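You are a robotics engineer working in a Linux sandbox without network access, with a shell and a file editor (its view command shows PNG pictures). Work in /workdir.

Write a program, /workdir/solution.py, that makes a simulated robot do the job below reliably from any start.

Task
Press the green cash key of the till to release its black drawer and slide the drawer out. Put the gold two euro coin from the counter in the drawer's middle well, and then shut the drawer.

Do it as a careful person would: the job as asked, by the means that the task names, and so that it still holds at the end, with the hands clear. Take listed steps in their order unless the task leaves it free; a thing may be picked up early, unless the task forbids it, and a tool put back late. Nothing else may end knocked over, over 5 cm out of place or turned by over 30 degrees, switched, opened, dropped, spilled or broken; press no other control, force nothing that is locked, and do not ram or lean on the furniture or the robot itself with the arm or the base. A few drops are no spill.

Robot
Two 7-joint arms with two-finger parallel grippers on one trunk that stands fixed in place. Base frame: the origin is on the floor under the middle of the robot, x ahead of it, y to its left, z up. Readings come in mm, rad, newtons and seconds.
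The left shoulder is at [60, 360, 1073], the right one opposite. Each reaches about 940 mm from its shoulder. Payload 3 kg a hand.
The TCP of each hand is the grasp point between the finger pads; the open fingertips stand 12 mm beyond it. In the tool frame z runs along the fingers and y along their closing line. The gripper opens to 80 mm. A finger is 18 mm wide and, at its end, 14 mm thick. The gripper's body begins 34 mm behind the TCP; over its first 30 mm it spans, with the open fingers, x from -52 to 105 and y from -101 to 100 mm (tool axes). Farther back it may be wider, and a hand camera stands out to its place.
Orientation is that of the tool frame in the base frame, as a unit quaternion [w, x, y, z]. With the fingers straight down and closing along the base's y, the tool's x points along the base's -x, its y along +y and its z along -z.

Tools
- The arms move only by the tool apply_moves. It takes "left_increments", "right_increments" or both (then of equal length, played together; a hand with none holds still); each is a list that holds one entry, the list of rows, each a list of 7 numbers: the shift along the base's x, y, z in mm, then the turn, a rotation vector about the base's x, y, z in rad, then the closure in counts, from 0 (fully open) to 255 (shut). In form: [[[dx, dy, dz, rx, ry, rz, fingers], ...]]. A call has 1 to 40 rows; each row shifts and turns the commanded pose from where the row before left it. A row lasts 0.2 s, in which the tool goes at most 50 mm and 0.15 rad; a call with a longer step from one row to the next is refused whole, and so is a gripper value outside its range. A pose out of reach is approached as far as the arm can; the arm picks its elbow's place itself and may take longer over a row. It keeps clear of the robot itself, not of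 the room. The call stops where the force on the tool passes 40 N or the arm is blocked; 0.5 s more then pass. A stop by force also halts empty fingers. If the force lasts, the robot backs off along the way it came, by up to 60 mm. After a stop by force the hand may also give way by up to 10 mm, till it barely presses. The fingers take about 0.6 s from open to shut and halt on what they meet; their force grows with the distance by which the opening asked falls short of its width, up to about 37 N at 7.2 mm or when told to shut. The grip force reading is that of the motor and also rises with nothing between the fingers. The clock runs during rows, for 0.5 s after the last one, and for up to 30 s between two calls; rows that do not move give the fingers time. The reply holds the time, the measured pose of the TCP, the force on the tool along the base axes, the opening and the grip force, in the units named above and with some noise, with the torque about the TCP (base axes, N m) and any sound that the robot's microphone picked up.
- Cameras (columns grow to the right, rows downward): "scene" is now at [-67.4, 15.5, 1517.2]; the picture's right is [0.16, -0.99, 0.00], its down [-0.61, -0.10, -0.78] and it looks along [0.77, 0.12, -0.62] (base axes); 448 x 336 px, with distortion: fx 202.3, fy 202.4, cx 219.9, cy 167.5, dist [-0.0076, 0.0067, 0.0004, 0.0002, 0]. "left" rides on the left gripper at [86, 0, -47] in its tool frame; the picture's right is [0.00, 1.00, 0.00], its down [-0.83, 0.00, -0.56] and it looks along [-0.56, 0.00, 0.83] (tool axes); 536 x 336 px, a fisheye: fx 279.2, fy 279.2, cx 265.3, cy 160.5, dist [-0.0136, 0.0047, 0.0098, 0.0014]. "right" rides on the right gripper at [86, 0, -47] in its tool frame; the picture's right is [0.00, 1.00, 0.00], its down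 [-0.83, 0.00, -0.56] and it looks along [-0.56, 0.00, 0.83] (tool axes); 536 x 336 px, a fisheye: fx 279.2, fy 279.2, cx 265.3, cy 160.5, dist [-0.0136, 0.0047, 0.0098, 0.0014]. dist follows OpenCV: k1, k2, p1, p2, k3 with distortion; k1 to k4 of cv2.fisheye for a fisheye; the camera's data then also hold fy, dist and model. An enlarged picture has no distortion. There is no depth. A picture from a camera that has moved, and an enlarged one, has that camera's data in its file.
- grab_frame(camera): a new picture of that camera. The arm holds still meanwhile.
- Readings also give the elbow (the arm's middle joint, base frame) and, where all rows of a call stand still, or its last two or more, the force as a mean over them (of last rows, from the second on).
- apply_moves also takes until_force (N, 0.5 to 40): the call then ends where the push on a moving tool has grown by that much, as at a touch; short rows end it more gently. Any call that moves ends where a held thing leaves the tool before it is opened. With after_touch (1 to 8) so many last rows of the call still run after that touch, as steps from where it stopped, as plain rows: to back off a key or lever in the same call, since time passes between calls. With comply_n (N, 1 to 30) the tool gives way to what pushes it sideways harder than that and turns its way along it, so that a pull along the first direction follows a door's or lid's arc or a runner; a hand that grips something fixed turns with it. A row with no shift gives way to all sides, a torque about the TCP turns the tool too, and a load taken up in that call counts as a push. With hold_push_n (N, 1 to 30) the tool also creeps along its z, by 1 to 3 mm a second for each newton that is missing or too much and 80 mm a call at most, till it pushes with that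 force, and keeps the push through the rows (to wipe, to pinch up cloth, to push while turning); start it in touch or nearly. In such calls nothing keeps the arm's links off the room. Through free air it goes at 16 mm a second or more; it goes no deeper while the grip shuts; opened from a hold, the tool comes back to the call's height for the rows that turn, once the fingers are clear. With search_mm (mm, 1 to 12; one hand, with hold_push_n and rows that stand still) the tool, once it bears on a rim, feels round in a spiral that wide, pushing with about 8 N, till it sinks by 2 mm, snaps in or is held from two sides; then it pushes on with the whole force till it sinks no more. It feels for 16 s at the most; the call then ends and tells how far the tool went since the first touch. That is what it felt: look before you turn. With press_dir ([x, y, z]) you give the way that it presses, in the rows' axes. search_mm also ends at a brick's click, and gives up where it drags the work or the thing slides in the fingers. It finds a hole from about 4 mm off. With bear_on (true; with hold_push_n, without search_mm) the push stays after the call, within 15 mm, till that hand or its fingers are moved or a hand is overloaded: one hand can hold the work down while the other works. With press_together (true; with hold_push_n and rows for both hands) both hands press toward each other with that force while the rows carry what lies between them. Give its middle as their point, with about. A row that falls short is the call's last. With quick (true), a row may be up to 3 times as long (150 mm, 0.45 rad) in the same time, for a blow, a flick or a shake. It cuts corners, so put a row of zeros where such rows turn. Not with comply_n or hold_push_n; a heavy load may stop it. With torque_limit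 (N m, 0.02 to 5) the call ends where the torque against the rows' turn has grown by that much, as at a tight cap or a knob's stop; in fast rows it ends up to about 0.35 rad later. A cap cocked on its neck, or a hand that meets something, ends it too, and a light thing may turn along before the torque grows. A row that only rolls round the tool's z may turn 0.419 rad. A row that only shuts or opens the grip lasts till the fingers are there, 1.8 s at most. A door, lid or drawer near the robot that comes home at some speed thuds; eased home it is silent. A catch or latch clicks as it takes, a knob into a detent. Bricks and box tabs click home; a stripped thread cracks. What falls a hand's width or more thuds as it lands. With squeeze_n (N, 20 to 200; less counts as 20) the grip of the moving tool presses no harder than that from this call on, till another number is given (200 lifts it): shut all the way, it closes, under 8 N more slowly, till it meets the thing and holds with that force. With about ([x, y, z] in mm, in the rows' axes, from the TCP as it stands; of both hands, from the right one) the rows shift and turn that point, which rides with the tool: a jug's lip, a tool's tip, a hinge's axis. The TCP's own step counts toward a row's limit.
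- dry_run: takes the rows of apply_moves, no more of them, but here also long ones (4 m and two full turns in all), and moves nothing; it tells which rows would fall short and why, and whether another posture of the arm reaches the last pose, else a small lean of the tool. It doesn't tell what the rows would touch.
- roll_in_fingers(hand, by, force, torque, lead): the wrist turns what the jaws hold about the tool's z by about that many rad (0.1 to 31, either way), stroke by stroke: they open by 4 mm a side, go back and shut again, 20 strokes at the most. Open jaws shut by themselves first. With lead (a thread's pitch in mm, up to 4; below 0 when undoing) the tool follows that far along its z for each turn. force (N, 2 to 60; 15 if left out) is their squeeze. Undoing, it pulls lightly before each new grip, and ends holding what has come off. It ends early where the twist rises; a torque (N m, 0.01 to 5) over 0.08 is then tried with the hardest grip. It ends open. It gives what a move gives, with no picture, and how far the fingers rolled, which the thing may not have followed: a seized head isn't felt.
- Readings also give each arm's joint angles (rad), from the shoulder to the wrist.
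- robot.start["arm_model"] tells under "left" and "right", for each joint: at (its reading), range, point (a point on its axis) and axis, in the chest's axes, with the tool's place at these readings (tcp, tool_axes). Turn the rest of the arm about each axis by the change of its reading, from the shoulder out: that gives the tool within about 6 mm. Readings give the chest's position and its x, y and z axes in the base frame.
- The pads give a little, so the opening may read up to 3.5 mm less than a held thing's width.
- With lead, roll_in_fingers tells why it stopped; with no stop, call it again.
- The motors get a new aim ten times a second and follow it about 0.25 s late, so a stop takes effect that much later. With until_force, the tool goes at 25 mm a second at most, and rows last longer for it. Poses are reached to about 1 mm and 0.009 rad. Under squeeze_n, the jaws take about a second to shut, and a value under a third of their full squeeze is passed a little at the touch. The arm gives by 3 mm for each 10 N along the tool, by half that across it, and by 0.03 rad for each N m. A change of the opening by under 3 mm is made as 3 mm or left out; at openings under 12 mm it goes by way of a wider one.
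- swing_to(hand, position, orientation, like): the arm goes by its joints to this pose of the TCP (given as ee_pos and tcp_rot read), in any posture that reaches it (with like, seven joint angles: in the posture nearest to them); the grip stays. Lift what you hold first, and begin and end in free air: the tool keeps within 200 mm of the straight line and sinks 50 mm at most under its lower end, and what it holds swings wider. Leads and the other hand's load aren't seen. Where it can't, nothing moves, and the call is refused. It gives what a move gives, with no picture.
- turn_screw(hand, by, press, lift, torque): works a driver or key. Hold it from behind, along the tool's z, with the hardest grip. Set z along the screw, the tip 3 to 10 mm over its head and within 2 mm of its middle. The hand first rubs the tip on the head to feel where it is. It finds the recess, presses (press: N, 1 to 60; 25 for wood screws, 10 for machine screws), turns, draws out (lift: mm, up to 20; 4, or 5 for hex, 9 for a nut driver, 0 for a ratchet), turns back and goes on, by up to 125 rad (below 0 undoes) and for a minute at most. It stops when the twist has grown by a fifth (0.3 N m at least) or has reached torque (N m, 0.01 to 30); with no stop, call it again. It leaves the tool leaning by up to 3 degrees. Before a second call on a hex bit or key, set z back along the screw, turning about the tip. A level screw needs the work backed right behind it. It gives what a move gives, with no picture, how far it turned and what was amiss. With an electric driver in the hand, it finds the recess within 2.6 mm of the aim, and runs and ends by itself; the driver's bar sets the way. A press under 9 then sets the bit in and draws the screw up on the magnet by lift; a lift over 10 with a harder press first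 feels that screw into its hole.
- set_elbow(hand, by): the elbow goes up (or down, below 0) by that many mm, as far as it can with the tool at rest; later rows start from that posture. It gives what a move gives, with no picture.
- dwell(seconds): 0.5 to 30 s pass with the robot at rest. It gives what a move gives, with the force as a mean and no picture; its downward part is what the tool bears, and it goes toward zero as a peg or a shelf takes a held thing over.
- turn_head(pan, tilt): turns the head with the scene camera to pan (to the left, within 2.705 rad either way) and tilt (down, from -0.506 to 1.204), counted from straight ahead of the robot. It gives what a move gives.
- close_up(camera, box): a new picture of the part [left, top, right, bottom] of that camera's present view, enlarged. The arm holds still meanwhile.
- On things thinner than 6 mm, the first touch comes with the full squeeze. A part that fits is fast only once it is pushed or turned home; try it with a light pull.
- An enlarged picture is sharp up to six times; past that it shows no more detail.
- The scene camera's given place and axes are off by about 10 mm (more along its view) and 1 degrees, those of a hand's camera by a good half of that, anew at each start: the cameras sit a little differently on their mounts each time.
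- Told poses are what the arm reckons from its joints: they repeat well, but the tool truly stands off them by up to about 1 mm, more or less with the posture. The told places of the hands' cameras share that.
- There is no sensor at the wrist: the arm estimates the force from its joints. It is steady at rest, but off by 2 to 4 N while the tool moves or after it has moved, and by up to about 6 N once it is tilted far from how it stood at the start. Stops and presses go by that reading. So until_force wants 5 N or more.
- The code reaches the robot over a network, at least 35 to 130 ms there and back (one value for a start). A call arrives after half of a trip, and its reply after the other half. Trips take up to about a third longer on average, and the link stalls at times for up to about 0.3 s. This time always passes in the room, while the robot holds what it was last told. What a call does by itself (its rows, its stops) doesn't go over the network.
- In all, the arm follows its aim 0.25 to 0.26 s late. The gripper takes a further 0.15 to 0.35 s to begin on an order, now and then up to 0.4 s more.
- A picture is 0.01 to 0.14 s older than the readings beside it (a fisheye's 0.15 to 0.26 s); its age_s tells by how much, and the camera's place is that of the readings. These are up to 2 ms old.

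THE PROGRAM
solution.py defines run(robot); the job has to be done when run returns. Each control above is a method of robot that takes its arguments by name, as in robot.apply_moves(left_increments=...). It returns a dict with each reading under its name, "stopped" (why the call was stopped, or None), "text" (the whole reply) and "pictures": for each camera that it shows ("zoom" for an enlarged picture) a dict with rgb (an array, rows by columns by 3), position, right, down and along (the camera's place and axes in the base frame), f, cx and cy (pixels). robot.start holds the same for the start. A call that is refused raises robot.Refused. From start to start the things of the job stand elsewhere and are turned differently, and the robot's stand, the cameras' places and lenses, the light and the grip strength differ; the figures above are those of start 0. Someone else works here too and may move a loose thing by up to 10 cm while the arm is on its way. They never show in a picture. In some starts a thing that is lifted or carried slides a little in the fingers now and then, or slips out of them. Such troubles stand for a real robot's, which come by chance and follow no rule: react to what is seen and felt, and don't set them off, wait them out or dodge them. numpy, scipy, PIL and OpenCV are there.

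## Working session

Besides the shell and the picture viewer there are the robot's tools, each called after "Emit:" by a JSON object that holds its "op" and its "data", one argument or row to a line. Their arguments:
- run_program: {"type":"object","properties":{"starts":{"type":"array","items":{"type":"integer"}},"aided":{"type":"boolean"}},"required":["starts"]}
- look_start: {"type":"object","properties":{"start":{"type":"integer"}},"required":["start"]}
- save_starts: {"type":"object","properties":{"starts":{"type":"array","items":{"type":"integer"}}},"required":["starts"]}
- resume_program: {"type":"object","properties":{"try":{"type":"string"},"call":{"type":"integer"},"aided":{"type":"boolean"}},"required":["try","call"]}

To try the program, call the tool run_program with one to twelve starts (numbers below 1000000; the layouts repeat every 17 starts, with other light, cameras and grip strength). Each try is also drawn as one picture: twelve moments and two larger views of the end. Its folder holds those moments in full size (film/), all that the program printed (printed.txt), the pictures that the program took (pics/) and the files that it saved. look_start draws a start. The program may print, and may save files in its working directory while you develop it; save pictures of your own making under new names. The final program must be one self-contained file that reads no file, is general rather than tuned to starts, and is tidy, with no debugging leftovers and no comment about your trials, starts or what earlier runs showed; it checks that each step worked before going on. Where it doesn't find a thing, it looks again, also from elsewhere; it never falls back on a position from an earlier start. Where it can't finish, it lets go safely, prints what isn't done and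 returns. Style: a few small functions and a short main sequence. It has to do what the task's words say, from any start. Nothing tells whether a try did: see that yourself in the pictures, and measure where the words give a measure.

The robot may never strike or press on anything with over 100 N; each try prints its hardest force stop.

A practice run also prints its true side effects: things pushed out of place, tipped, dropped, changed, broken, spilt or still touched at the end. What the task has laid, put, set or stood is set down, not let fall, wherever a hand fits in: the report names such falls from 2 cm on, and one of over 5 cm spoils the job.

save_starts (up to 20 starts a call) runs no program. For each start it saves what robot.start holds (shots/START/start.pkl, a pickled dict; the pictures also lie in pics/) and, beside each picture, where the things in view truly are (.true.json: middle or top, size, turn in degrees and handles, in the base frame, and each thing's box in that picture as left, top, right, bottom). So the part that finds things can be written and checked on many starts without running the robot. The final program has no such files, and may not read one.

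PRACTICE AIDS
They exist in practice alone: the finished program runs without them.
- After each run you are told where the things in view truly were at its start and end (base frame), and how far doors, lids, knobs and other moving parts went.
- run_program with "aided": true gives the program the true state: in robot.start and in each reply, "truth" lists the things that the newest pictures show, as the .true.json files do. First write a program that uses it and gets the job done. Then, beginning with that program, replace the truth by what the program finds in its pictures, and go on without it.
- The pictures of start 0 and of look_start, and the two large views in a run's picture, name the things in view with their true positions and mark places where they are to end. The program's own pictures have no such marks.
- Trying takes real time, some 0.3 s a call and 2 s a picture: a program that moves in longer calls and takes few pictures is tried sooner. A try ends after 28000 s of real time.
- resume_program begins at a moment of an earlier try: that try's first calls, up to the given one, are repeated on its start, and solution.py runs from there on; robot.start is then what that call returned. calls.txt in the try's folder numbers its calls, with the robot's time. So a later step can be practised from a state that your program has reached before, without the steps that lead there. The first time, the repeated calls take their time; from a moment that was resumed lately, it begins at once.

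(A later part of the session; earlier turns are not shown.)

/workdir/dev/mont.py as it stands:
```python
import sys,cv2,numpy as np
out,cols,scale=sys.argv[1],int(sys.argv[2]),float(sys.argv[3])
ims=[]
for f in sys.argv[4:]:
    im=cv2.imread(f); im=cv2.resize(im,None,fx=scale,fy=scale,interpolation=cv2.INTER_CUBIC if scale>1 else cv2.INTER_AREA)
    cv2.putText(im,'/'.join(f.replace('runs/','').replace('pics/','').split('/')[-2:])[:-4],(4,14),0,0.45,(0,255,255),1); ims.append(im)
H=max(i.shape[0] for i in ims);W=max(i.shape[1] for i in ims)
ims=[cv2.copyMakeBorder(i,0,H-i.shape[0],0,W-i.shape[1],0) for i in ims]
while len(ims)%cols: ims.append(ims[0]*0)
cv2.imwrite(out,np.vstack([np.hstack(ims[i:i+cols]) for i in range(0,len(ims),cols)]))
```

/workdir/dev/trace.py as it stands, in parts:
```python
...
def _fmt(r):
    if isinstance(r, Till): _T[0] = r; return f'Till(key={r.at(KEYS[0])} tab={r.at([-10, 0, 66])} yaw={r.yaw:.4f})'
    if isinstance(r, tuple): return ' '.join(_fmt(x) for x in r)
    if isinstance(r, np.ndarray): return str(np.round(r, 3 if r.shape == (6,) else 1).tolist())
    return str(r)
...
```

Emit:
{"op": "run_program", "data": {
  "starts": [1,4,7,9,11,13]
}}

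```text
start 1: the program ran to its end; ended at 125 s after 83 calls; force stops 0; side effects: none; picture: runs/009_start1/film.png
truly, at the start (base frame, mm): cash key middle [843.0, -33.0, 994.0], slid to -0.0 (shut 0.0, open 4.0); cash drawer middle [857.0, 84.0, 884.0], slid to 0.0 (shut 0.0, open 220.0); two euro coin middle [318.0, 25.0, 851.0], turned -86.0 degrees; drum tap middle [862.0, 400.0, 1160.0], turned to 0.0 degrees (shut 0.0, open 90.0); screw cap middle [520.0, 491.0, 1010.0], turned -86.0 degrees; till power switch middle [844.0, 173.0, 992.0], turned to -8.0 degrees (shut 8.0, open -8.0); zero key middle [835.0, 83.0, 994.0], slid to -0.0 (shut 0.0, open 4.0); card reader middle [515.0, 280.0, 876.0], turned -78.0 degrees; card reader five key middle [475.0, 272.0, 881.0], slid to -0.0 (shut 0.0, open 2.0); double zero key middle [838.0, 47.0, 994.0], slid to -0.0 (shut 0.0, open 4.0); one key middle [875.0, 85.0, 994.0], slid to -0.0 (shut 0.0, open 4.0); card reader enter key middle [447.0, 249.0, 875.0], slid to -0.0 (shut 0.0, open 2.0); card reader cancel key middle [440.0, 281.0, 875.0], slid to -0.0 (shut 0.0, open 2.0); two key middle [878.0, 50.0, 994.0], slid to -0.0 (shut 0.0, open 4.0); screw cap middle [533.0, 582.0, 1010.0], turned -86.0 degrees; four key middle [915.0, 88.0, 994.0], slid to -0.0 (shut 0.0, open 4.0)
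truly, at the end (base frame, mm): cash key middle [843.0, -33.0, 994.0], slid to -0.0 (shut 0.0, open 4.0); cash drawer middle [857.0, 84.0, 884.0], slid to -0.0 (shut 0.0, open 220.0); two euro coin middle [816.0, 82.0, 865.0], turned -87.0 degrees; zero key middle [835.0, 83.0, 994.0], slid to -0.0 (shut 0.0, open 4.0); double zero key middle [838.0, 47.0, 994.0], slid to -0.0 (shut 0.0, open 4.0); till power switch middle [844.0, 173.0, 992.0], turned to -8.0 degrees (shut 8.0, open -8.0); one key middle [875.0, 85.0, 994.0], slid to -0.0 (shut 0.0, open 4.0); two key middle [878.0, 50.0, 994.0], slid to -0.0 (shut 0.0, open 4.0); three key middle [880.0, 14.0, 994.0], slid to -0.0 (shut 0.0, open 4.0); four key middle [915.0, 88.0, 994.0], slid to -0.0 (shut 0.0, open 4.0); card key middle [883.0, -30.0, 994.0], slid to -0.0 (shut 0.0, open 4.0); five key middle [917.0, 52.0, 994.0], slid to -0.0 (shut 0.0, open 4.0); six key middle [920.0, 17.0, 994.0], slid to -0.0 (shut 0.0, open 4.0); screw cap middle [520.0, 491.0, 1010.0], turned -86.0 degrees; plus key middle [923.0, -27.0, 994.0], slid to -0.0 (shut 0.0, open 4.0); seven key middle [955.0, 91.0, 994.0], slid to -0.0 (shut 0.0, open 4.0)
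truly, parts that move: cash key slides from 0 (shut) to 4 (open) mm: -0 at the start, -0 to 3.7 on the way, -0 at the end; cash drawer slides from 0 (shut) to 220 (open) mm: 0 at the start, 0 to 216.6 on the way, -0 at the end; drum tap turns from 0 (shut) to 90 (open) degrees: 0 at the start, 0 to 0 on the way, 0 at the end; till power switch turns from 8 (shut) to -8 (open) degrees: -8 at the start, -8 to -8 on the way, -8 at the end; zero key slides from 0 (shut) to 4 (open) mm: -0 at the start, -0 to -0 on the way, -0 at the end; card reader five key slides from 0 (shut) to 2 (open) mm: -0 at the start, -0 to -0 on the way, -0 at the end; double zero key slides from 0 (shut) to 4 (open) mm: -0 at the start, -0 to -0 on the way, -0 at the end; one key slides from 0 (shut) to 4 (open) mm: -0 at the start, -0 to -0 on the way, -0 at the end
Done: the coin lies in the middle well and the drawer is shut.

start 4: the program ran to its end; ended at 119 s after 83 calls; force stops 0; side effects: none; picture: runs/009_start4/film.png
truly, at the start (base frame, mm): cash key middle [928.0, -101.0, 994.0], slid to -0.0 (shut 0.0, open 4.0); cash drawer middle [959.0, 12.0, 884.0], slid to 0.0 (shut 0.0, open 220.0); two euro coin middle [417.0, 35.0, 851.0], turned -95.0 degrees; screw cap middle [687.0, 465.0, 1010.0], turned -95.0 degrees; desk bell middle [452.0, 283.0, 881.0], turned -95.0 degrees; card reader cancel key middle [576.0, 270.0, 875.0], slid to -0.0 (shut 0.0, open 2.0); card reader enter key middle [578.0, 237.0, 875.0], slid to -0.0 (shut 0.0, open 2.0); card reader five key middle [609.0, 255.0, 881.0], slid to -0.0 (shut 0.0, open 2.0)
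truly, at the end (base frame, mm): cash key middle [928.0, -101.0, 994.0], slid to -0.0 (shut 0.0, open 4.0); cash drawer middle [959.0, 12.0, 884.0], slid to -0.0 (shut 0.0, open 220.0); two euro coin middle [923.0, 16.0, 865.0], turned -94.0 degrees; zero key middle [937.0, 14.0, 994.0], slid to -0.0 (shut 0.0, open 4.0); double zero key middle [934.0, -22.0, 994.0], slid to -0.0 (shut 0.0, open 4.0); till power switch middle [960.0, 103.0, 992.0], turned to -8.0 degrees (shut 8.0, open -8.0); one key middle [977.0, 11.0, 994.0], slid to -0.0 (shut 0.0, open 4.0); two key middle [974.0, -25.0, 994.0], slid to -0.0 (shut 0.0, open 4.0); three key middle [971.0, -61.0, 994.0], slid to -0.0 (shut 0.0, open 4.0); four key middle [1017.0, 8.0, 994.0], slid to -0.0 (shut 0.0, open 4.0); card key middle [968.0, -105.0, 994.0], slid to -0.0 (shut 0.0, open 4.0); five key middle [1014.0, -28.0, 994.0], slid to -0.0 (shut 0.0, open 4.0); six key middle [1011.0, -64.0, 994.0], slid to -0.0 (shut 0.0, open 4.0); plus key middle [1008.0, -108.0, 994.0], slid to -0.0 (shut 0.0, open 4.0); seven key middle [1057.0, 5.0, 994.0], slid to -0.0 (shut 0.0, open 4.0); eight key middle [1054.0, -31.0, 994.0], slid to -0.0 (shut 0.0, open 4.0)
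truly, parts that move: cash key slides from 0 (shut) to 4 (open) mm: -0 at the start, -0 to 3.8 on the way, -0 at the end; cash drawer slides from 0 (shut) to 220 (open) mm: 0 at the start, 0 to 216.1 on the way, -0 at the end; card reader cancel key slides from 0 (shut) to 2 (open) mm: -0 at the start, -0 to -0 on the way, -0 at the end; card reader enter key slides from 0 (shut) to 2 (open) mm: -0 at the start, -0 to -0 on the way, -0 at the end; card reader five key slides from 0 (shut) to 2 (open) mm: -0 at the start, -0 to -0 on the way, -0 at the end; double zero key slides from 0 (shut) to 4 (open) mm: -0 at the start, -0 to -0 on the way, -0 at the end; card key slides from 0 (shut) to 4 (open) mm: -0 at the start, -0 to -0 on the way, -0 at the end; three key slides from 0 (shut) to 4 (open) mm: -0 at the start, -0 to -0 on the way, -0 at the end
Done: the coin lies in the middle well and the drawer is shut.

start 7: the program ran to its end; ended at 200 s after 137 calls; force stops 0; side effects: none; picture: runs/009_start7/film.png
truly, at the start (base frame, mm): cash key middle [884.0, 9.0, 994.0], slid to -0.0 (shut 0.0, open 4.0); cash drawer middle [892.0, 126.0, 884.0], slid to 0.0 (shut 0.0, open 220.0); two euro coin middle [356.0, 41.0, 851.0], turned -83.0 degrees; screw cap middle [535.0, 516.0, 1010.0], turned -83.0 degrees; screw cap middle [544.0, 608.0, 1010.0], turned -83.0 degrees; drum tap middle [881.0, 442.0, 1160.0], turned to 0.0 degrees (shut 0.0, open 90.0); card reader five key middle [501.0, 294.0, 881.0], slid to -0.0 (shut 0.0, open 2.0); card reader cancel key middle [465.0, 302.0, 875.0], slid to -0.0 (shut 0.0, open 2.0); card reader enter key middle [474.0, 270.0, 875.0], slid to -0.0 (shut 0.0, open 2.0); card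 reader middle [541.0, 305.0, 876.0], turned -75.0 degrees; empty refill bottle middle [535.0, 516.0, 932.0], turned -83.0 degrees
truly, at the end (base frame, mm): cash key middle [884.0, 9.0, 994.0], slid to -0.0 (shut 0.0, open 4.0); cash drawer middle [675.0, 100.0, 884.0], slid to 218.2 (shut 0.0, open 220.0); two euro coin middle [362.0, 118.0, 851.0], turned -80.0 degrees; middle coin well top [620.0, 93.0, 864.0], turned -83.0 degrees; bank card middle [419.0, 149.0, 850.0], turned -71.0 degrees; dip dish middle [457.0, 3.0, 865.0], turned -83.0 degrees; desk bell middle [341.0, 291.0, 881.0], turned -83.0 degrees; card reader enter key middle [474.0, 270.0, 875.0], slid to -0.0 (shut 0.0, open 2.0); card reader cancel key middle [465.0, 302.0, 875.0], slid to -0.0 (shut 0.0, open 2.0); card reader five key middle [501.0, 294.0, 881.0], slid to -0.0 (shut 0.0, open 2.0); card reader middle [541.0, 305.0, 876.0], turned -75.0 degrees; twenty cent coin middle [631.0, -6.0, 865.0], turned -83.0 degrees
truly, parts that move: cash key slides from 0 (shut) to 4 (open) mm: -0 at the start, -0 to 3.6 on the way, -0 at the end; cash drawer slides from 0 (shut) to 220 (open) mm: 0 at the start, 0 to 218.2 on the way, 218.2 at the end; drum tap turns from 0 (shut) to 90 (open) degrees: 0 at the start, 0 to 0 on the way, 0 at the end; card reader five key slides from 0 (shut) to 2 (open) mm: -0 at the start, -0 to -0 on the way, -0 at the end; card reader cancel key slides from 0 (shut) to 2 (open) mm: -0 at the start, -0 to -0 on the way, -0 at the end; card reader enter key slides from 0 (shut) to 2 (open) mm: -0 at the start, -0 to -0 on the way, -0 at the end; zero key slides from 0 (shut) to 4 (open) mm: -0 at the start, -0 to -0 on the way, -0 at the end; double zero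 key slides from 0 (shut) to 4 (open) mm: -0 at the start, -0 to -0 on the way, -0 at the end
Not done: put the coin in the middle well, shut the drawer (the coin was not found or could not be held).

start 9: the program ran to its end; ended at 139 s after 99 calls; force stops 0; side effects: none; picture: runs/009_start9/film.png
truly, at the start (base frame, mm): cash key middle [851.0, 115.0, 994.0], slid to -0.0 (shut 0.0, open 4.0); cash drawer middle [862.0, 232.0, 884.0], slid to 0.0 (shut 0.0, open 220.0); two euro coin middle [324.0, 160.0, 851.0], turned -84.0 degrees; drum tap middle [859.0, 548.0, 1160.0], turned to 0.0 degrees (shut 0.0, open 90.0); screw cap middle [515.0, 631.0, 1010.0], turned -84.0 degrees; till power switch middle [846.0, 321.0, 992.0], turned to -8.0 degrees (shut 8.0, open -8.0); card reader five key middle [475.0, 410.0, 881.0], slid to -0.0 (shut 0.0, open 2.0); card reader middle [515.0, 420.0, 876.0], turned -76.0 degrees; zero key middle [840.0, 230.0, 994.0], slid to -0.0 (shut 0.0, open 4.0); card reader enter key middle [447.0, 386.0, 875.0], slid to -0.0 (shut 0.0, open 2.0); card reader cancel key middle [440.0, 418.0, 875.0], slid to -0.0 (shut 0.0, open 2.0); double zero key middle [843.0, 194.0, 994.0], slid to -0.0 (shut 0.0, open 4.0); one key middle [880.0, 234.0, 994.0], slid to -0.0 (shut 0.0, open 4.0); screw cap middle [526.0, 722.0, 1010.0], turned -84.0 degrees; two key middle [883.0, 198.0, 994.0], slid to -0.0 (shut 0.0, open 4.0); empty refill bottle middle [515.0, 631.0, 932.0], turned -84.0 degrees
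truly, at the end (base frame, mm): cash key middle [851.0, 115.0, 994.0], slid to -0.0 (shut 0.0, open 4.0); cash drawer middle [643.0, 211.0, 884.0], slid to 219.5 (shut 0.0, open 220.0); two euro coin middle [324.0, 160.0, 851.0], turned -84.0 degrees; middle coin well top [587.0, 206.0, 864.0], turned -84.0 degrees; desk bell middle [315.0, 410.0, 881.0], turned -84.0 degrees; card reader enter key middle [447.0, 386.0, 875.0], slid to -0.0 (shut 0.0, open 2.0); bank card middle [389.0, 267.0, 850.0], turned -72.0 degrees; card reader cancel key middle [440.0, 418.0, 875.0], slid to -0.0 (shut 0.0, open 2.0); card reader five key middle [475.0, 410.0, 881.0], slid to -0.0 (shut 0.0, open 2.0); card reader middle [515.0, 420.0, 876.0], turned -76.0 degrees; dip dish middle [424.0, 119.0, 865.0], turned -84.0 degrees; one euro coin middle [567.0, 324.0, 865.0], turned -84.0 degrees; two cent coin middle [609.0, 293.0, 865.0], turned -84.0 degrees; empty refill bottle middle [515.0, 631.0, 932.0], turned -84.0 degrees
truly, parts that move: cash key slides from 0 (shut) to 4 (open) mm: -0 at the start, -0 to 4 on the way, -0 at the end; cash drawer slides from 0 (shut) to 220 (open) mm: 0 at the start, 0 to 219.5 on the way, 219.5 at the end; drum tap turns from 0 (shut) to 90 (open) degrees: 0 at the start, 0 to 0 on the way, 0 at the end; till power switch turns from 8 (shut) to -8 (open) degrees: -8 at the start, -8 to -8 on the way, -8 at the end; card reader five key slides from 0 (shut) to 2 (open) mm: -0 at the start, -0 to -0 on the way, -0 at the end; zero key slides from 0 (shut) to 4 (open) mm: -0 at the start, -0 to -0 on the way, -0 at the end; card reader enter key slides from 0 (shut) to 2 (open) mm: -0 at the start, -0 to -0 on the way, -0 at the end; card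 reader cancel key slides from 0 (shut) to 2 (open) mm: -0 at the start, -0 to -0 on the way, -0 at the end
Not done: put the coin in the middle well, shut the drawer (the left hand fell short: out of reach).

start 11: the program ran to its end; ended at 124 s after 83 calls; force stops 0; side effects: none; picture: runs/009_start11/film.png
truly, at the start (base frame, mm): cash key middle [917.0, -17.0, 994.0], slid to -0.0 (shut 0.0, open 4.0); cash drawer middle [927.0, 101.0, 884.0], slid to 0.0 (shut 0.0, open 220.0); two euro coin middle [390.0, 25.0, 851.0], turned -84.0 degrees; screw cap middle [577.0, 497.0, 1010.0], turned -84.0 degrees; card reader five key middle [539.0, 276.0, 881.0], slid to -0.0 (shut 0.0, open 2.0); card reader enter key middle [512.0, 252.0, 875.0], slid to -0.0 (shut 0.0, open 2.0); card reader cancel key middle [504.0, 284.0, 875.0], slid to -0.0 (shut 0.0, open 2.0); card reader middle [579.0, 286.0, 876.0], turned -76.0 degrees; desk bell middle [379.0, 275.0, 881.0], turned -84.0 degrees; screw cap middle [588.0, 589.0, 1010.0], turned -84.0 degrees; bank card middle [454.0, 132.0, 850.0], turned -72.0 degrees; empty refill bottle middle [577.0, 497.0, 932.0], turned -84.0 degrees; dip dish middle [489.0, -15.0, 865.0], turned -84.0 degrees
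truly, at the end (base frame, mm): cash key middle [917.0, -17.0, 994.0], slid to -0.0 (shut 0.0, open 4.0); cash drawer middle [927.0, 101.0, 884.0], slid to -0.0 (shut 0.0, open 220.0); two euro coin middle [890.0, 96.0, 865.0], turned -70.0 degrees; zero key middle [905.0, 98.0, 994.0], slid to -0.0 (shut 0.0, open 4.0); double zero key middle [909.0, 63.0, 994.0], slid to -0.0 (shut 0.0, open 4.0); till power switch middle [911.0, 190.0, 992.0], turned to -8.0 degrees (shut 8.0, open -8.0); one key middle [945.0, 103.0, 994.0], slid to -0.0 (shut 0.0, open 4.0); two key middle [948.0, 67.0, 994.0], slid to -0.0 (shut 0.0, open 4.0); three key middle [952.0, 31.0, 994.0], slid to -0.0 (shut 0.0, open 4.0); four key middle [984.0, 107.0, 994.0], slid to -0.0 (shut 0.0, open 4.0); card key middle [957.0, -13.0, 994.0], slid to -0.0 (shut 0.0, open 4.0); five key middle [988.0, 71.0, 994.0], slid to -0.0 (shut 0.0, open 4.0); six key middle [992.0, 35.0, 994.0], slid to -0.0 (shut 0.0, open 4.0); plus key middle [996.0, -9.0, 994.0], slid to -0.0 (shut 0.0, open 4.0); seven key middle [1024.0, 111.0, 994.0], slid to -0.0 (shut 0.0, open 4.0); screw cap middle [577.0, 497.0, 1010.0], turned -84.0 degrees
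truly, parts that move: cash key slides from 0 (shut) to 4 (open) mm: -0 at the start, -0 to 3.9 on the way, -0 at the end; cash drawer slides from 0 (shut) to 220 (open) mm: 0 at the start, 0 to 217.1 on the way, -0 at the end; card reader five key slides from 0 (shut) to 2 (open) mm: -0 at the start, -0 to -0 on the way, -0 at the end; card reader enter key slides from 0 (shut) to 2 (open) mm: -0 at the start, -0 to -0 on the way, -0 at the end; card reader cancel key slides from 0 (shut) to 2 (open) mm: -0 at the start, -0 to -0 on the way, -0 at the end; double zero key slides from 0 (shut) to 4 (open) mm: -0 at the start, -0 to -0 on the way, -0 at the end; card key slides from 0 (shut) to 4 (open) mm: -0 at the start, -0 to -0 on the way, -0 at the end; zero key slides from 0 (shut) to 4 (open) mm: -0 at the start, -0 to -0 on the way, -0 at the end
Done: the coin lies in the middle well and the drawer is shut.

start 13: the program ran to its end; ended at 64 s after 41 calls; force stops 0; side effects: none; picture: runs/009_start13/film.png
truly, at the start (base frame, mm): cash key middle [825.0, -115.0, 994.0], slid to -0.0 (shut 0.0, open 4.0); cash drawer middle [855.0, -1.0, 884.0], slid to 0.0 (shut 0.0, open 220.0); two euro coin middle [313.0, 17.0, 851.0], turned -94.0 degrees; screw cap middle [579.0, 450.0, 1010.0], turned -94.0 degrees; drum tap middle [905.0, 311.0, 1160.0], turned to 0.0 degrees (shut 0.0, open 90.0); screw cap middle [605.0, 538.0, 1010.0], turned -94.0 degrees; card reader five key middle [503.0, 239.0, 881.0], slid to -0.0 (shut 0.0, open 2.0); card reader middle [544.0, 242.0, 876.0], turned -86.0 degrees
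truly, at the end (base frame, mm): cash key middle [825.0, -115.0, 994.0], slid to -0.0 (shut 0.0, open 4.0); cash drawer middle [855.0, -1.0, 884.0], slid to 0.1 (shut 0.0, open 220.0); two euro coin middle [313.0, 17.0, 851.0], turned -94.0 degrees; zero key middle [833.0, 1.0, 994.0], slid to -0.0 (shut 0.0, open 4.0); double zero key middle [830.0, -35.0, 994.0], slid to -0.0 (shut 0.0, open 4.0); screw cap middle [579.0, 450.0, 1010.0], turned -94.0 degrees; till power switch middle [854.0, 90.0, 992.0], turned to -8.0 degrees (shut 8.0, open -8.0); one key middle [873.0, -2.0, 994.0], slid to -0.0 (shut 0.0, open 4.0); two key middle [870.0, -38.0, 994.0], slid to -0.0 (shut 0.0, open 4.0); screw cap middle [605.0, 538.0, 1010.0], turned -94.0 degrees; three key middle [868.0, -74.0, 994.0], slid to -0.0 (shut 0.0, open 4.0); card reader five key middle [503.0, 239.0, 881.0], slid to -0.0 (shut 0.0, open 2.0); card reader enter key middle [472.0, 220.0, 875.0], slid to -0.0 (shut 0.0, open 2.0); card reader middle [544.0, 242.0, 876.0], turned -86.0 degrees; dip dish middle [404.0, -39.0, 865.0], turned -94.0 degrees; card key middle [864.0, -118.0, 994.0], slid to -0.0 (shut 0.0, open 4.0)
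truly, parts that move: cash key slides from 0 (shut) to 4 (open) mm: -0 at the start, -0 to 3.8 on the way, -0 at the end; cash drawer slides from 0 (shut) to 220 (open) mm: 0 at the start, 0 to 2.3 on the way, 0.1 at the end; drum tap turns from 0 (shut) to 90 (open) degrees: 0 at the start, 0 to 0 on the way, 0 at the end; card reader five key slides from 0 (shut) to 2 (open) mm: -0 at the start, -0 to -0 on the way, -0 at the end; double zero key slides from 0 (shut) to 4 (open) mm: -0 at the start, -0 to -0 on the way, -0 at the end; card key slides from 0 (shut) to 4 (open) mm: -0 at the start, -0 to -0 on the way, -0 at the end; three key slides from 0 (shut) to 4 (open) mm: -0 at the start, -0 to -0 on the way, -0 at the end; zero key slides from 0 (shut) to 4 (open) mm: -0 at the start, -0 to -0 on the way, -0 at the end
Not done: open the drawer, put the coin in the middle well, shut the drawer (the drawer's front is not in sight).
```

```bash
cd /workdir; R=runs/009_start; echo 13; sed -n '/> pull_tab/,$p' ${R}13/log.txt | sed 's/stopped in row.*hand)://' | cut -c1-200 | head -24; echo 9; sed -n '/> stow_coin/,$p' ${R}9/log.txt | cut -c1-170 | grep -v 'n=1 '| head -34; echo 7;  sed -n '/> stow_coin/,$p' ${R}7/log.txt | grep -E '^(= find|= free|!)' | cut -c1-70 | head -16
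```

```text
13
> pull_tab
    40.7 r n=16 [-60.6   1.  232.4] w 0.0 F [1.6, 0.9, -0.9]    q [ 1.7  0.7 -1.3  2.  -0.6  0.1 -0.2] el [ 119. -135. 1302.]
    41.7 r n=1 [-60.5   0.7 232.3] w 19.9 F [1.6, 0.8, -0.8]    q [ 1.7  0.7 -1.3  2.  -0.6  0.1 -0.2] el [ 119. -135. 1302.]
    43.3 r n=4 [-49.2   0.4  90.5] w 19.9 F [0.6, -0.1, -1.3]    q [ 1.5  1.  -1.2  1.9 -0.5 -0.1  0. ] el [ 144.  -76. 1210.]
    44.5 r n=3 [-36.2   0.   71.1] w 19.9 F [1.8, 1.5, -1.7]    q [ 1.5  1.1 -1.1  1.9 -0.5 -0.1  0. ] el [ 157.  -71. 1190.]
    47.2 r n=12 [-22.6  -0.1  72.3] w 19.9 F [1.2, 0.3, -0.2] {'until_force': 6}   the force on the tool changed by as much as was asked; the q [ 1.4  1.1 -1.1  1.8 -0.5 -0.1  0. ] el [ 170.  -75. 118
    48.5 r n=1 [-23.3  -0.2  69.8] w 9.4 F [-0.8, -0.1, 0.0]    q [ 1.5  1.1 -1.1  1.9 -0.5 -0.1  0. ] el [ 168.  -73. 1186.]
    50.5 r n=7 [-27.5  -0.7  70.3] w 8.6 F [19.8, 4.4, 0.1] {'until_force': 26}   q [ 1.5  1.1 -1.1  1.9 -0.5 -0.1  0. ] el [ 165.  -72. 1187.]
    51.5 r n=12 [-49.3   0.2  71.9] w 0.0 F [0.4, 2.1, -1.3]    the held thing left the tool; the commanded pose is now the q [ 1.5  1.1 -1.2  1.9 -0.5 -0.1  0. ] el [ 147.  -69. 1194.]
    52.8 r n=1 [-49.1   0.1  71.7] w 22.1 F [0.5, 2.0, -1.3]    q [ 1.5  1.1 -1.2  1.9 -0.5 -0.1  0. ] el [ 147.  -70. 1194.]
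    54.0 r n=2 [-74.2  -0.1  83.7] w 22.1 F [-0.1, 2.2, -0.6]    q [ 1.6  1.1 -1.2  2.  -0.5 -0.1  0. ] el [ 120.  -67. 1203.]
    56.2 r n=4 [-74.1   1.4 233.6] w 22.1 F [1.6, 0.2, -0.9]    q [ 1.7  0.7 -1.3  2.  -0.6  0.1 -0.2] el [ 107. -137. 1306.]
> measure_drawer
    60.0 r n=15 [-129.8   19.   215.8] w 22.1 F [1.4, 0.4, -0.5]    q [ 1.2  0.3 -0.6  1.9 -0.4  0.6 -2.1] el [ 154. -235. 1360.]
    60.8 r n=1 [-129.8   19.   215.7] w 22.1 F [1.5, 0.3, -0.7]    q [ 1.2  0.3 -0.6  1.9 -0.4  0.6 -2.1] el [ 154. -235. 1360.]
! drawer_out Trouble("the drawer's front is not in sight")
! measure_drawer Trouble("the drawer's front is not in sight")
! open_drawer Trouble("the drawer's front is not in sight")
> withdraw
    62.4 r n=4 [-161.8   18.5  266. ] w 22.1 F [1.2, -0.4, 0.1]    q [ 1.3  0.1 -0.6  1.9 -0.5  0.8 -2.1] el [ 135. -267. 1377.]
    63.6 r n=3 [-161.7   18.7  346.6] w 22.1 F [1.1, -1.0, 0.4]    q [ 1.3  0.1 -0.5  1.8 -0.4  0.9 -2.1] el [ 129. -283. 1383.]
9
> stow_coin
> search_counter
   125.6 l n=5 [-428.6   -0.4  218.9] w 0.0 F [1.7, 1.4, 0.4]    q [ 2.9  1.7 -2.2  2.9  1.   1.3 -3.1] el [-227.  206. 1092.]
= find_coin [323.6, 160.5, 849.4] (0.2s)
= search_counter [323.6, 160.5, 849.4] {'position': array([ 368.1,  186.1, 1152.4]), 'right': array([ 0.1, -1. ,  0. ]), 'down': array([-1. , -0.1,  0.1]), 'along': array
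        [ 95,  83,  53],
        [ 99,  84,  54],
        ...,
        [ 43,  41,  35],
        [ 44,  42,  35],
        [ 45,  41,  36]],

       [[ 84,  84,  54],
        [ 87,  83,  54],
        [ 89,  83,  54],
        ...,
        [ 48,  45,  40],
        [ 47,  44,  39],
        [ 46,  42,  38]],

       [[ 83,  93,  63],
        [ 87,  96,  66],
        [ 88,  94,  66],
        ...,
        [ 65,  61,  58],
        [ 65,  62,  57],
        [ 61,  58,  53]],

       ...,

       [[ 99,  94,  95],
        [103,  98, 100],
        [108, 102, 103],
        ...,
7
= find_coin [355.8, 40.5, 850.6] (0.2s)
= free_attitude [np.float64(0.12962655881133478), 0, np.float64(3.1415
= find_coin [355.8, 40.5, 850.6] (0.0s)
= find_coin None (0.0s)
= find_coin [361.8, 117.5, 850.6] (0.2s)
= free_attitude [np.float64(0.12962655881133478), 0, np.float64(0.0)] 
= find_coin [363.8, 116.5, 850.6] (0.0s)
= find_coin None (0.0s)
= find_coin [360.8, 117.5, 850.6] (0.3s)
= free_attitude [np.float64(0.12962655881133478), 0, np.float64(0.0)] 
= find_coin [363.8, 116.5, 850.6] (0.0s)
= find_coin None (0.0s)
= find_coin [361.8, 117.5, 850.6] (0.2s)
= free_attitude [np.float64(0.12962655881133478), 0, np.float64(0.0)] 
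= find_coin [363.8, 117.5, 850.6] (0.0s)
= find_coin None (0.0s)
```

```bash
cd /workdir; sed -i "s/    if isinstance(r, tuple)/    if isinstance(r, dict): return 'pic'\n    if isinstance(r, list): return str(np.round(r, 2).tolist())\n    if isinstance(r, float): return f'{r:.2f}'\n    if isinstance(r, tuple)/" dev/trace.py; R=runs/009_start; echo 9; grep -E '^(> [a-z]|  +[0-9.]+ l )' ${R}9/log.txt | grep -v 'n=1 ' | sed -E 's/ w .* q / q /' | cut -c1-130 | awk 'NR<12||NR%2==0||NR>44'; for i in 1 4 7 9 11; do grep -B2 "until_force': 26" ${R}$i/log.txt | cut -c1-75; grep '= survey' ${R}$i/log.txt;  grep "until_force': 7" ${R}$i/log.txt | cut -c1-50; done; python3 dev/mont.py pics/a.png 3 0.9 $(ls ${R}7/pics/*right.png | sed -n '8,13p')
```

```text
9
> spot_till
> overviews
> choose_arm
> survey
     5.3 l n=5 [-75.9 -38.6 333.4] q [ 0.2 -0.2  0.1  2.   0.   1.1 -0. ] el [  68.  349. 1399.]
     9.5 l n=14 [ 56.8 -35.  274.4] q [ 0.1  0.3  0.1  1.7  0.   0.5 -1.7] el [ 243.  331. 1342.]
    13.0 l n=10 [ 42.4 -92.3 313.8] q [ 0.   0.3  0.3  1.7 -0.3  0.2 -2.5] el [ 238.  332. 1345.]
    15.5 l n=4 [  79.4 -108.   228.9] q [ 0.   0.6  0.3  1.6 -0.5  0.1 -2.8] el [ 293.  330. 1300.]
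> feel_counter
    19.7 l n=5 [-70.2   0.7 215.3] q [ 0.3  0.1 -0.1  2.2 -0.8  0.3 -2.1] el [ 157.  339. 1384.]
    21.7 l n=7 [-71.6  -0.1  29.2] q [ 0.5  0.5 -0.3  2.  -1.9  0.1 -1. ] el [ 263.  290. 1319.]
    24.5 l n=14 [-71.4  -0.2  14. ] q [ 0.4  0.5 -0.3  2.  -1.9  0.1 -0.9] el [ 271.  288. 1312.]
> open_drawer
    28.7 l n=5 [  76.5 -115.2  222. ] q [ 0.1  0.6  0.2  1.6 -0.4  0.2 -2.8] el [ 292.  321. 1300.]
    33.1 l n=13 [  95.6 -115.3  158.1] q [ 0.1  0.7  0.2  1.6 -0.4  0.1 -2.8] el [ 321.  314. 1263.]
> pull_tab
    40.5 l n=4 [-49.7   0.2  90.1] q [ 1.2  0.8 -0.9  2.3  0.2 -0.6 -1. ] el [ 219.  153. 1269.]
    44.4 l n=11 [-19.2  -0.5  71.3] q [ 1.1  0.8 -0.8  2.2  0.1 -0.5 -0.9] el [ 246.  154. 1246.]
    48.7 l n=12 [-46.5  -0.2  71.1] q [ 1.2  0.9 -1.   2.3  0.1 -0.6 -0.8] el [ 224.  134. 1243.]
    52.6 l n=4 [-72.3  -1.4 235.2] q [ 1.7  0.5 -1.5  2.4  0.  -0.3 -1. ] el [ 126.  191. 1345.]
    56.2 l n=15 [-130.1   20.5  215.9] q [ 2.5  0.2 -2.3  2.4 -0.1  0.3 -2.7] el [  92.  305. 1393.]
> pull_tab
    64.5 l n=4 [-73.7  -0.7  90.7] q [ 2.5 -0.4 -2.2  2.2 -2.4  0.7  0.7] el [ 243.  416. 1338.]
    68.7 l n=11 [-37.2  -1.2  70.8] q [ 2.5 -0.6 -2.2  2.1 -2.4  0.7  0.6] el [ 278.  444. 1301.]
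    73.3 l n=4 [-63.   -0.1 232.9] q [ 2.3 -0.1 -2.1  2.2 -1.9  0.3  0.4] el [ 164.  369. 1383.]
    76.9 l n=15 [-130.2   19.6  214.6] q [ 2.5  0.2 -2.3  2.4 -0.2  0.3 -2.6] el [  92.  306. 1394.]
> press_cash_key
    83.8 l n=3 [  95.7 -116.   175.9] q [ 2.7 -0.9 -2.2  1.4 -1.4  0.5 -2.4] el [ 346.  414. 1220.]
    86.8 l n=13 [  95.7 -115.   159.4] q [ 2.7 -1.  -2.2  1.4 -1.5  0.5 -2.3] el [ 351.  420. 1208.]
    87.8 l n=2 [  76.1 -114.7  222.2] q [ 2.6 -0.9 -2.1  1.5 -1.4  0.6 -2.4] el [ 330.  429. 1243.]
> pull_tab
    91.7 l n=16 [-59.6   0.4 232.1] q [ 2.2 -0.2 -2.   2.2 -1.9  0.4  0.4] el [ 169.  381. 1380.]
    94.4 l n=4 [-49.9  -0.1  90.6] q [ 2.4 -0.6 -2.1  2.2 -2.3  0.7  0.6] el [ 261.  445. 1316.]
    95.7 l n=4 [-35.9   0.8  71.7] q [ 2.4 -0.7 -2.2  2.1 -2.4  0.7  0.6] el [ 279.  454. 1296.]
    98.5 l n=11 [-19.2   0.1  71.2] q [ 2.5 -0.7 -2.2  2.1 -2.4  0.7  0.6] el [ 287.  456. 1287.]
   101.6 l n=7 [-27.8  -0.9  71.4] q [ 2.5 -0.7 -2.2  2.1 -2.4  0.7  0.6] el [ 283.  455. 1291.]
   104.6 l n=12 [-122.9   -0.1   71.6] q [ 2.3 -0.4 -2.   2.4 -2.4  0.8  0.8] el [ 231.  430. 1342.]
   107.1 l n=2 [-147.3   -0.6   82.2] q [ 2.3 -0.3 -2.   2.4 -2.3  0.7  0.8] el [ 206.  415. 1360.]
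   108.5 l n=4 [-147.2   -0.1  233. ] q [ 2.1  0.4 -2.   2.3 -2.1  0.   0.9] el [  74.  242. 1377.]
> measure_drawer
   112.5 l n=15 [-130.5   20.3  214.2] q [ 2.6  0.2 -2.4  2.4 -0.2  0.3 -2.6] el [  95.  315. 1395.]
> hook_drawer
   115.7 l n=3 [-68.   -0.3 145.5] q [ 2.5 -0.4 -2.2  2.  -0.6  0.7 -2.4] el [ 228.  402. 1350.]
   117.1 l n=4 [-67.7  -0.3  90.1] q [ 2.5 -0.5 -2.2  2.  -0.8  0.7 -2.3] el [ 257.  419. 1327.]
   120.8 l n=16 [-194.8    0.4   91.5] q [ 2.1 -0.1 -1.8  2.5 -0.4  0.4 -2.4] el [ 153.  359. 1386.]
   122.0 l n=3 [-179.5    0.4  146.3] q [ 2.2  0.2 -1.9  2.4  0.1  0.6 -2.8] el [ 105.  290. 1389.]
> measure_drawer
   123.2 l n=3 [-244.7   20.   216. ] q [ 2.7  0.6 -2.3  2.7  0.5  0.4 -3. ] el [ -45.  243. 1359.]
> stow_coin
> search_counter
   125.6 l n=5 [-428.6   -0.4  218.9] q [ 2.9  1.7 -2.2  2.9  1.   1.3 -3.1] el [-227.  206. 1092.]
> free_attitude
> pick_coin
   129.1 l n=4 [-420.7  -17.7  110.4] q [ 2.6  1.3 -1.9  2.8  1.1  1.4 -3.2] el [-155.  149. 1198.]
> rise
   130.9 l n=2 [-420.6  -17.1  134.3] q [ 2.6  1.3 -2.   2.8  1.1  1.4 -3.2] el [-156.  151. 1202.]
> search_counter
   132.3 l n=4 [-429.5   40.3  220.3] q [ 2.9  1.7 -2.2  3.   1.   1.3 -3.2] el [-229.  208. 1083.]
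> free_attitude
> pick_coin
   136.7 l n=13 [-415.2  156.5  141.2] q [ 2.3  1.7 -2.1  3.   1.1  1.7 -2.8] el [ -96.   73. 1068.]
> withdraw
   137.8 l n=3 [-422.5  156.4  200.5] q [ 2.2  1.5 -2.3  2.9  0.8  1.7 -2.5] el [ -82.   74. 1143.]
   139.0 l n=3 [-422.8  156.3  280.6] q [ 2.1  1.4 -2.5  2.7  0.6  1.8 -2.5] el [ -63.   77. 1178.]
    47.7 r n=11 [-22.8   0.3  72.1] w 20.1 F [2.9, 4.0, -0.7] {'until_force
    49.0 r n=1 [-22.9  -0.9  70.9] w 9.9 F [2.1, 1.3, -0.8]    q [ 1.4  1.1
    50.8 r n=6 [-27.2  -1.   70.8] w 9.9 F [22.5, 8.9, -0.5] {'until_force'
= survey Till(key=[844.5 -33.2 994.3] tab=[728.6  74.9 916.3] yaw=0.0705) (0.3s)
    26.0 r n=14 [-71.2   0.1  15.3] w 0.0 F [1.3, 
    45.1 r n=12 [-22.5  -0.4  71.6] w 20.0 F [-0.4, -1.5, 0.0] {'until_forc
    46.2 r n=1 [-23.1  -0.1  70.6] w 9.5 F [-2.0, -2.2, -1.1]    q [ 0.9  1
    48.0 r n=6 [-31.2  -0.1  70.7] w 9.5 F [10.8, -1.9, -1.1] {'until_force
= survey Till(key=[ 927.9 -101.6  994.8] tab=[830.   23.  916.8] yaw=-0.0840) (0.4s)
    25.1 r n=14 [-70.6   0.5  14.5] w 0.0 F [-0.4,
    46.2 l n=11 [-20.7  -0.5  71.4] w 19.9 F [0.5, -0.2, 1.7] {'until_force
    47.4 l n=1 [-20.7  -0.5  70.5] w 9.9 F [0.4, 1.2, 1.9]    q [ 0.8  0.7 
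    49.3 l n=7 [-29.7  -0.4  70.5] w 9.9 F [9.1, -2.6, 1.3] {'until_force':
= survey Till(key=[883.6   8.9 995.7] tab=[761.5 109.9 917.7] yaw=0.1296) (0.3s)
    26.3 l n=13 [-70.7  -0.4  13.9] w 0.0 F [1.6, 
    44.4 l n=11 [-19.2  -0.5  71.3] w 20.0 F [-1.3, 1.9, 1.9] {'until_force
    45.6 l n=1 [-19.5  -0.5  71. ] w 9.6 F [-1.2, 1.1, 1.6]    q [ 1.1  0.8
    47.5 l n=7 [-27.1  -0.7  70.9] w 9.5 F [11.2, 0.3, 1.7] {'until_force':
--
    98.5 l n=11 [-19.2   0.1  71.2] w 20.0 F [-1.4, 0.6, 1.8] {'until_force
    99.7 l n=1 [-19.2  -0.8  71.5] w 9.9 F [-0.9, 0.3, 2.5]    q [ 2.5 -0.7
   101.6 l n=7 [-27.8  -0.9  71.4] w 9.8 F [8.6, -0.9, 2.2] {'until_force':
= survey Till(key=[848.9 116.7 994.4] tab=[729.5 220.9 916.4] yaw=0.1037) (0.3s)
    24.5 l n=14 [-71.4  -0.2  14. ] w 0.0 F [0.4, 
    46.3 r n=11 [-21.3  -0.4  72.4] w 20.1 F [-0.6, 1.6, 0.4] {'until_force
    47.5 r n=1 [-21.8  -0.3  70.6] w 9.7 F [-2.7, -2.0, 0.9]    q [ 1.1  1.
    49.2 r n=6 [-28.9  -0.5  70.4] w 9.5 F [12.3, 5.0, 0.6] {'until_force':
= survey Till(key=[916.2 -18.2 996.1] tab=[797.1  86.4 918.1] yaw=0.1004) (0.4s)
    24.5 r n=14 [-70.6  -0.2  13.2] w 0.0 F [-0.3,Traceback (most recent call last):
  File "/workdir/dev/mont.py", line 7, in <module>
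    H=max(i.shape[0] for i in ims);W=max(i.shape[1] for i in ims)
ValueError: max() iterable argument is empty
```

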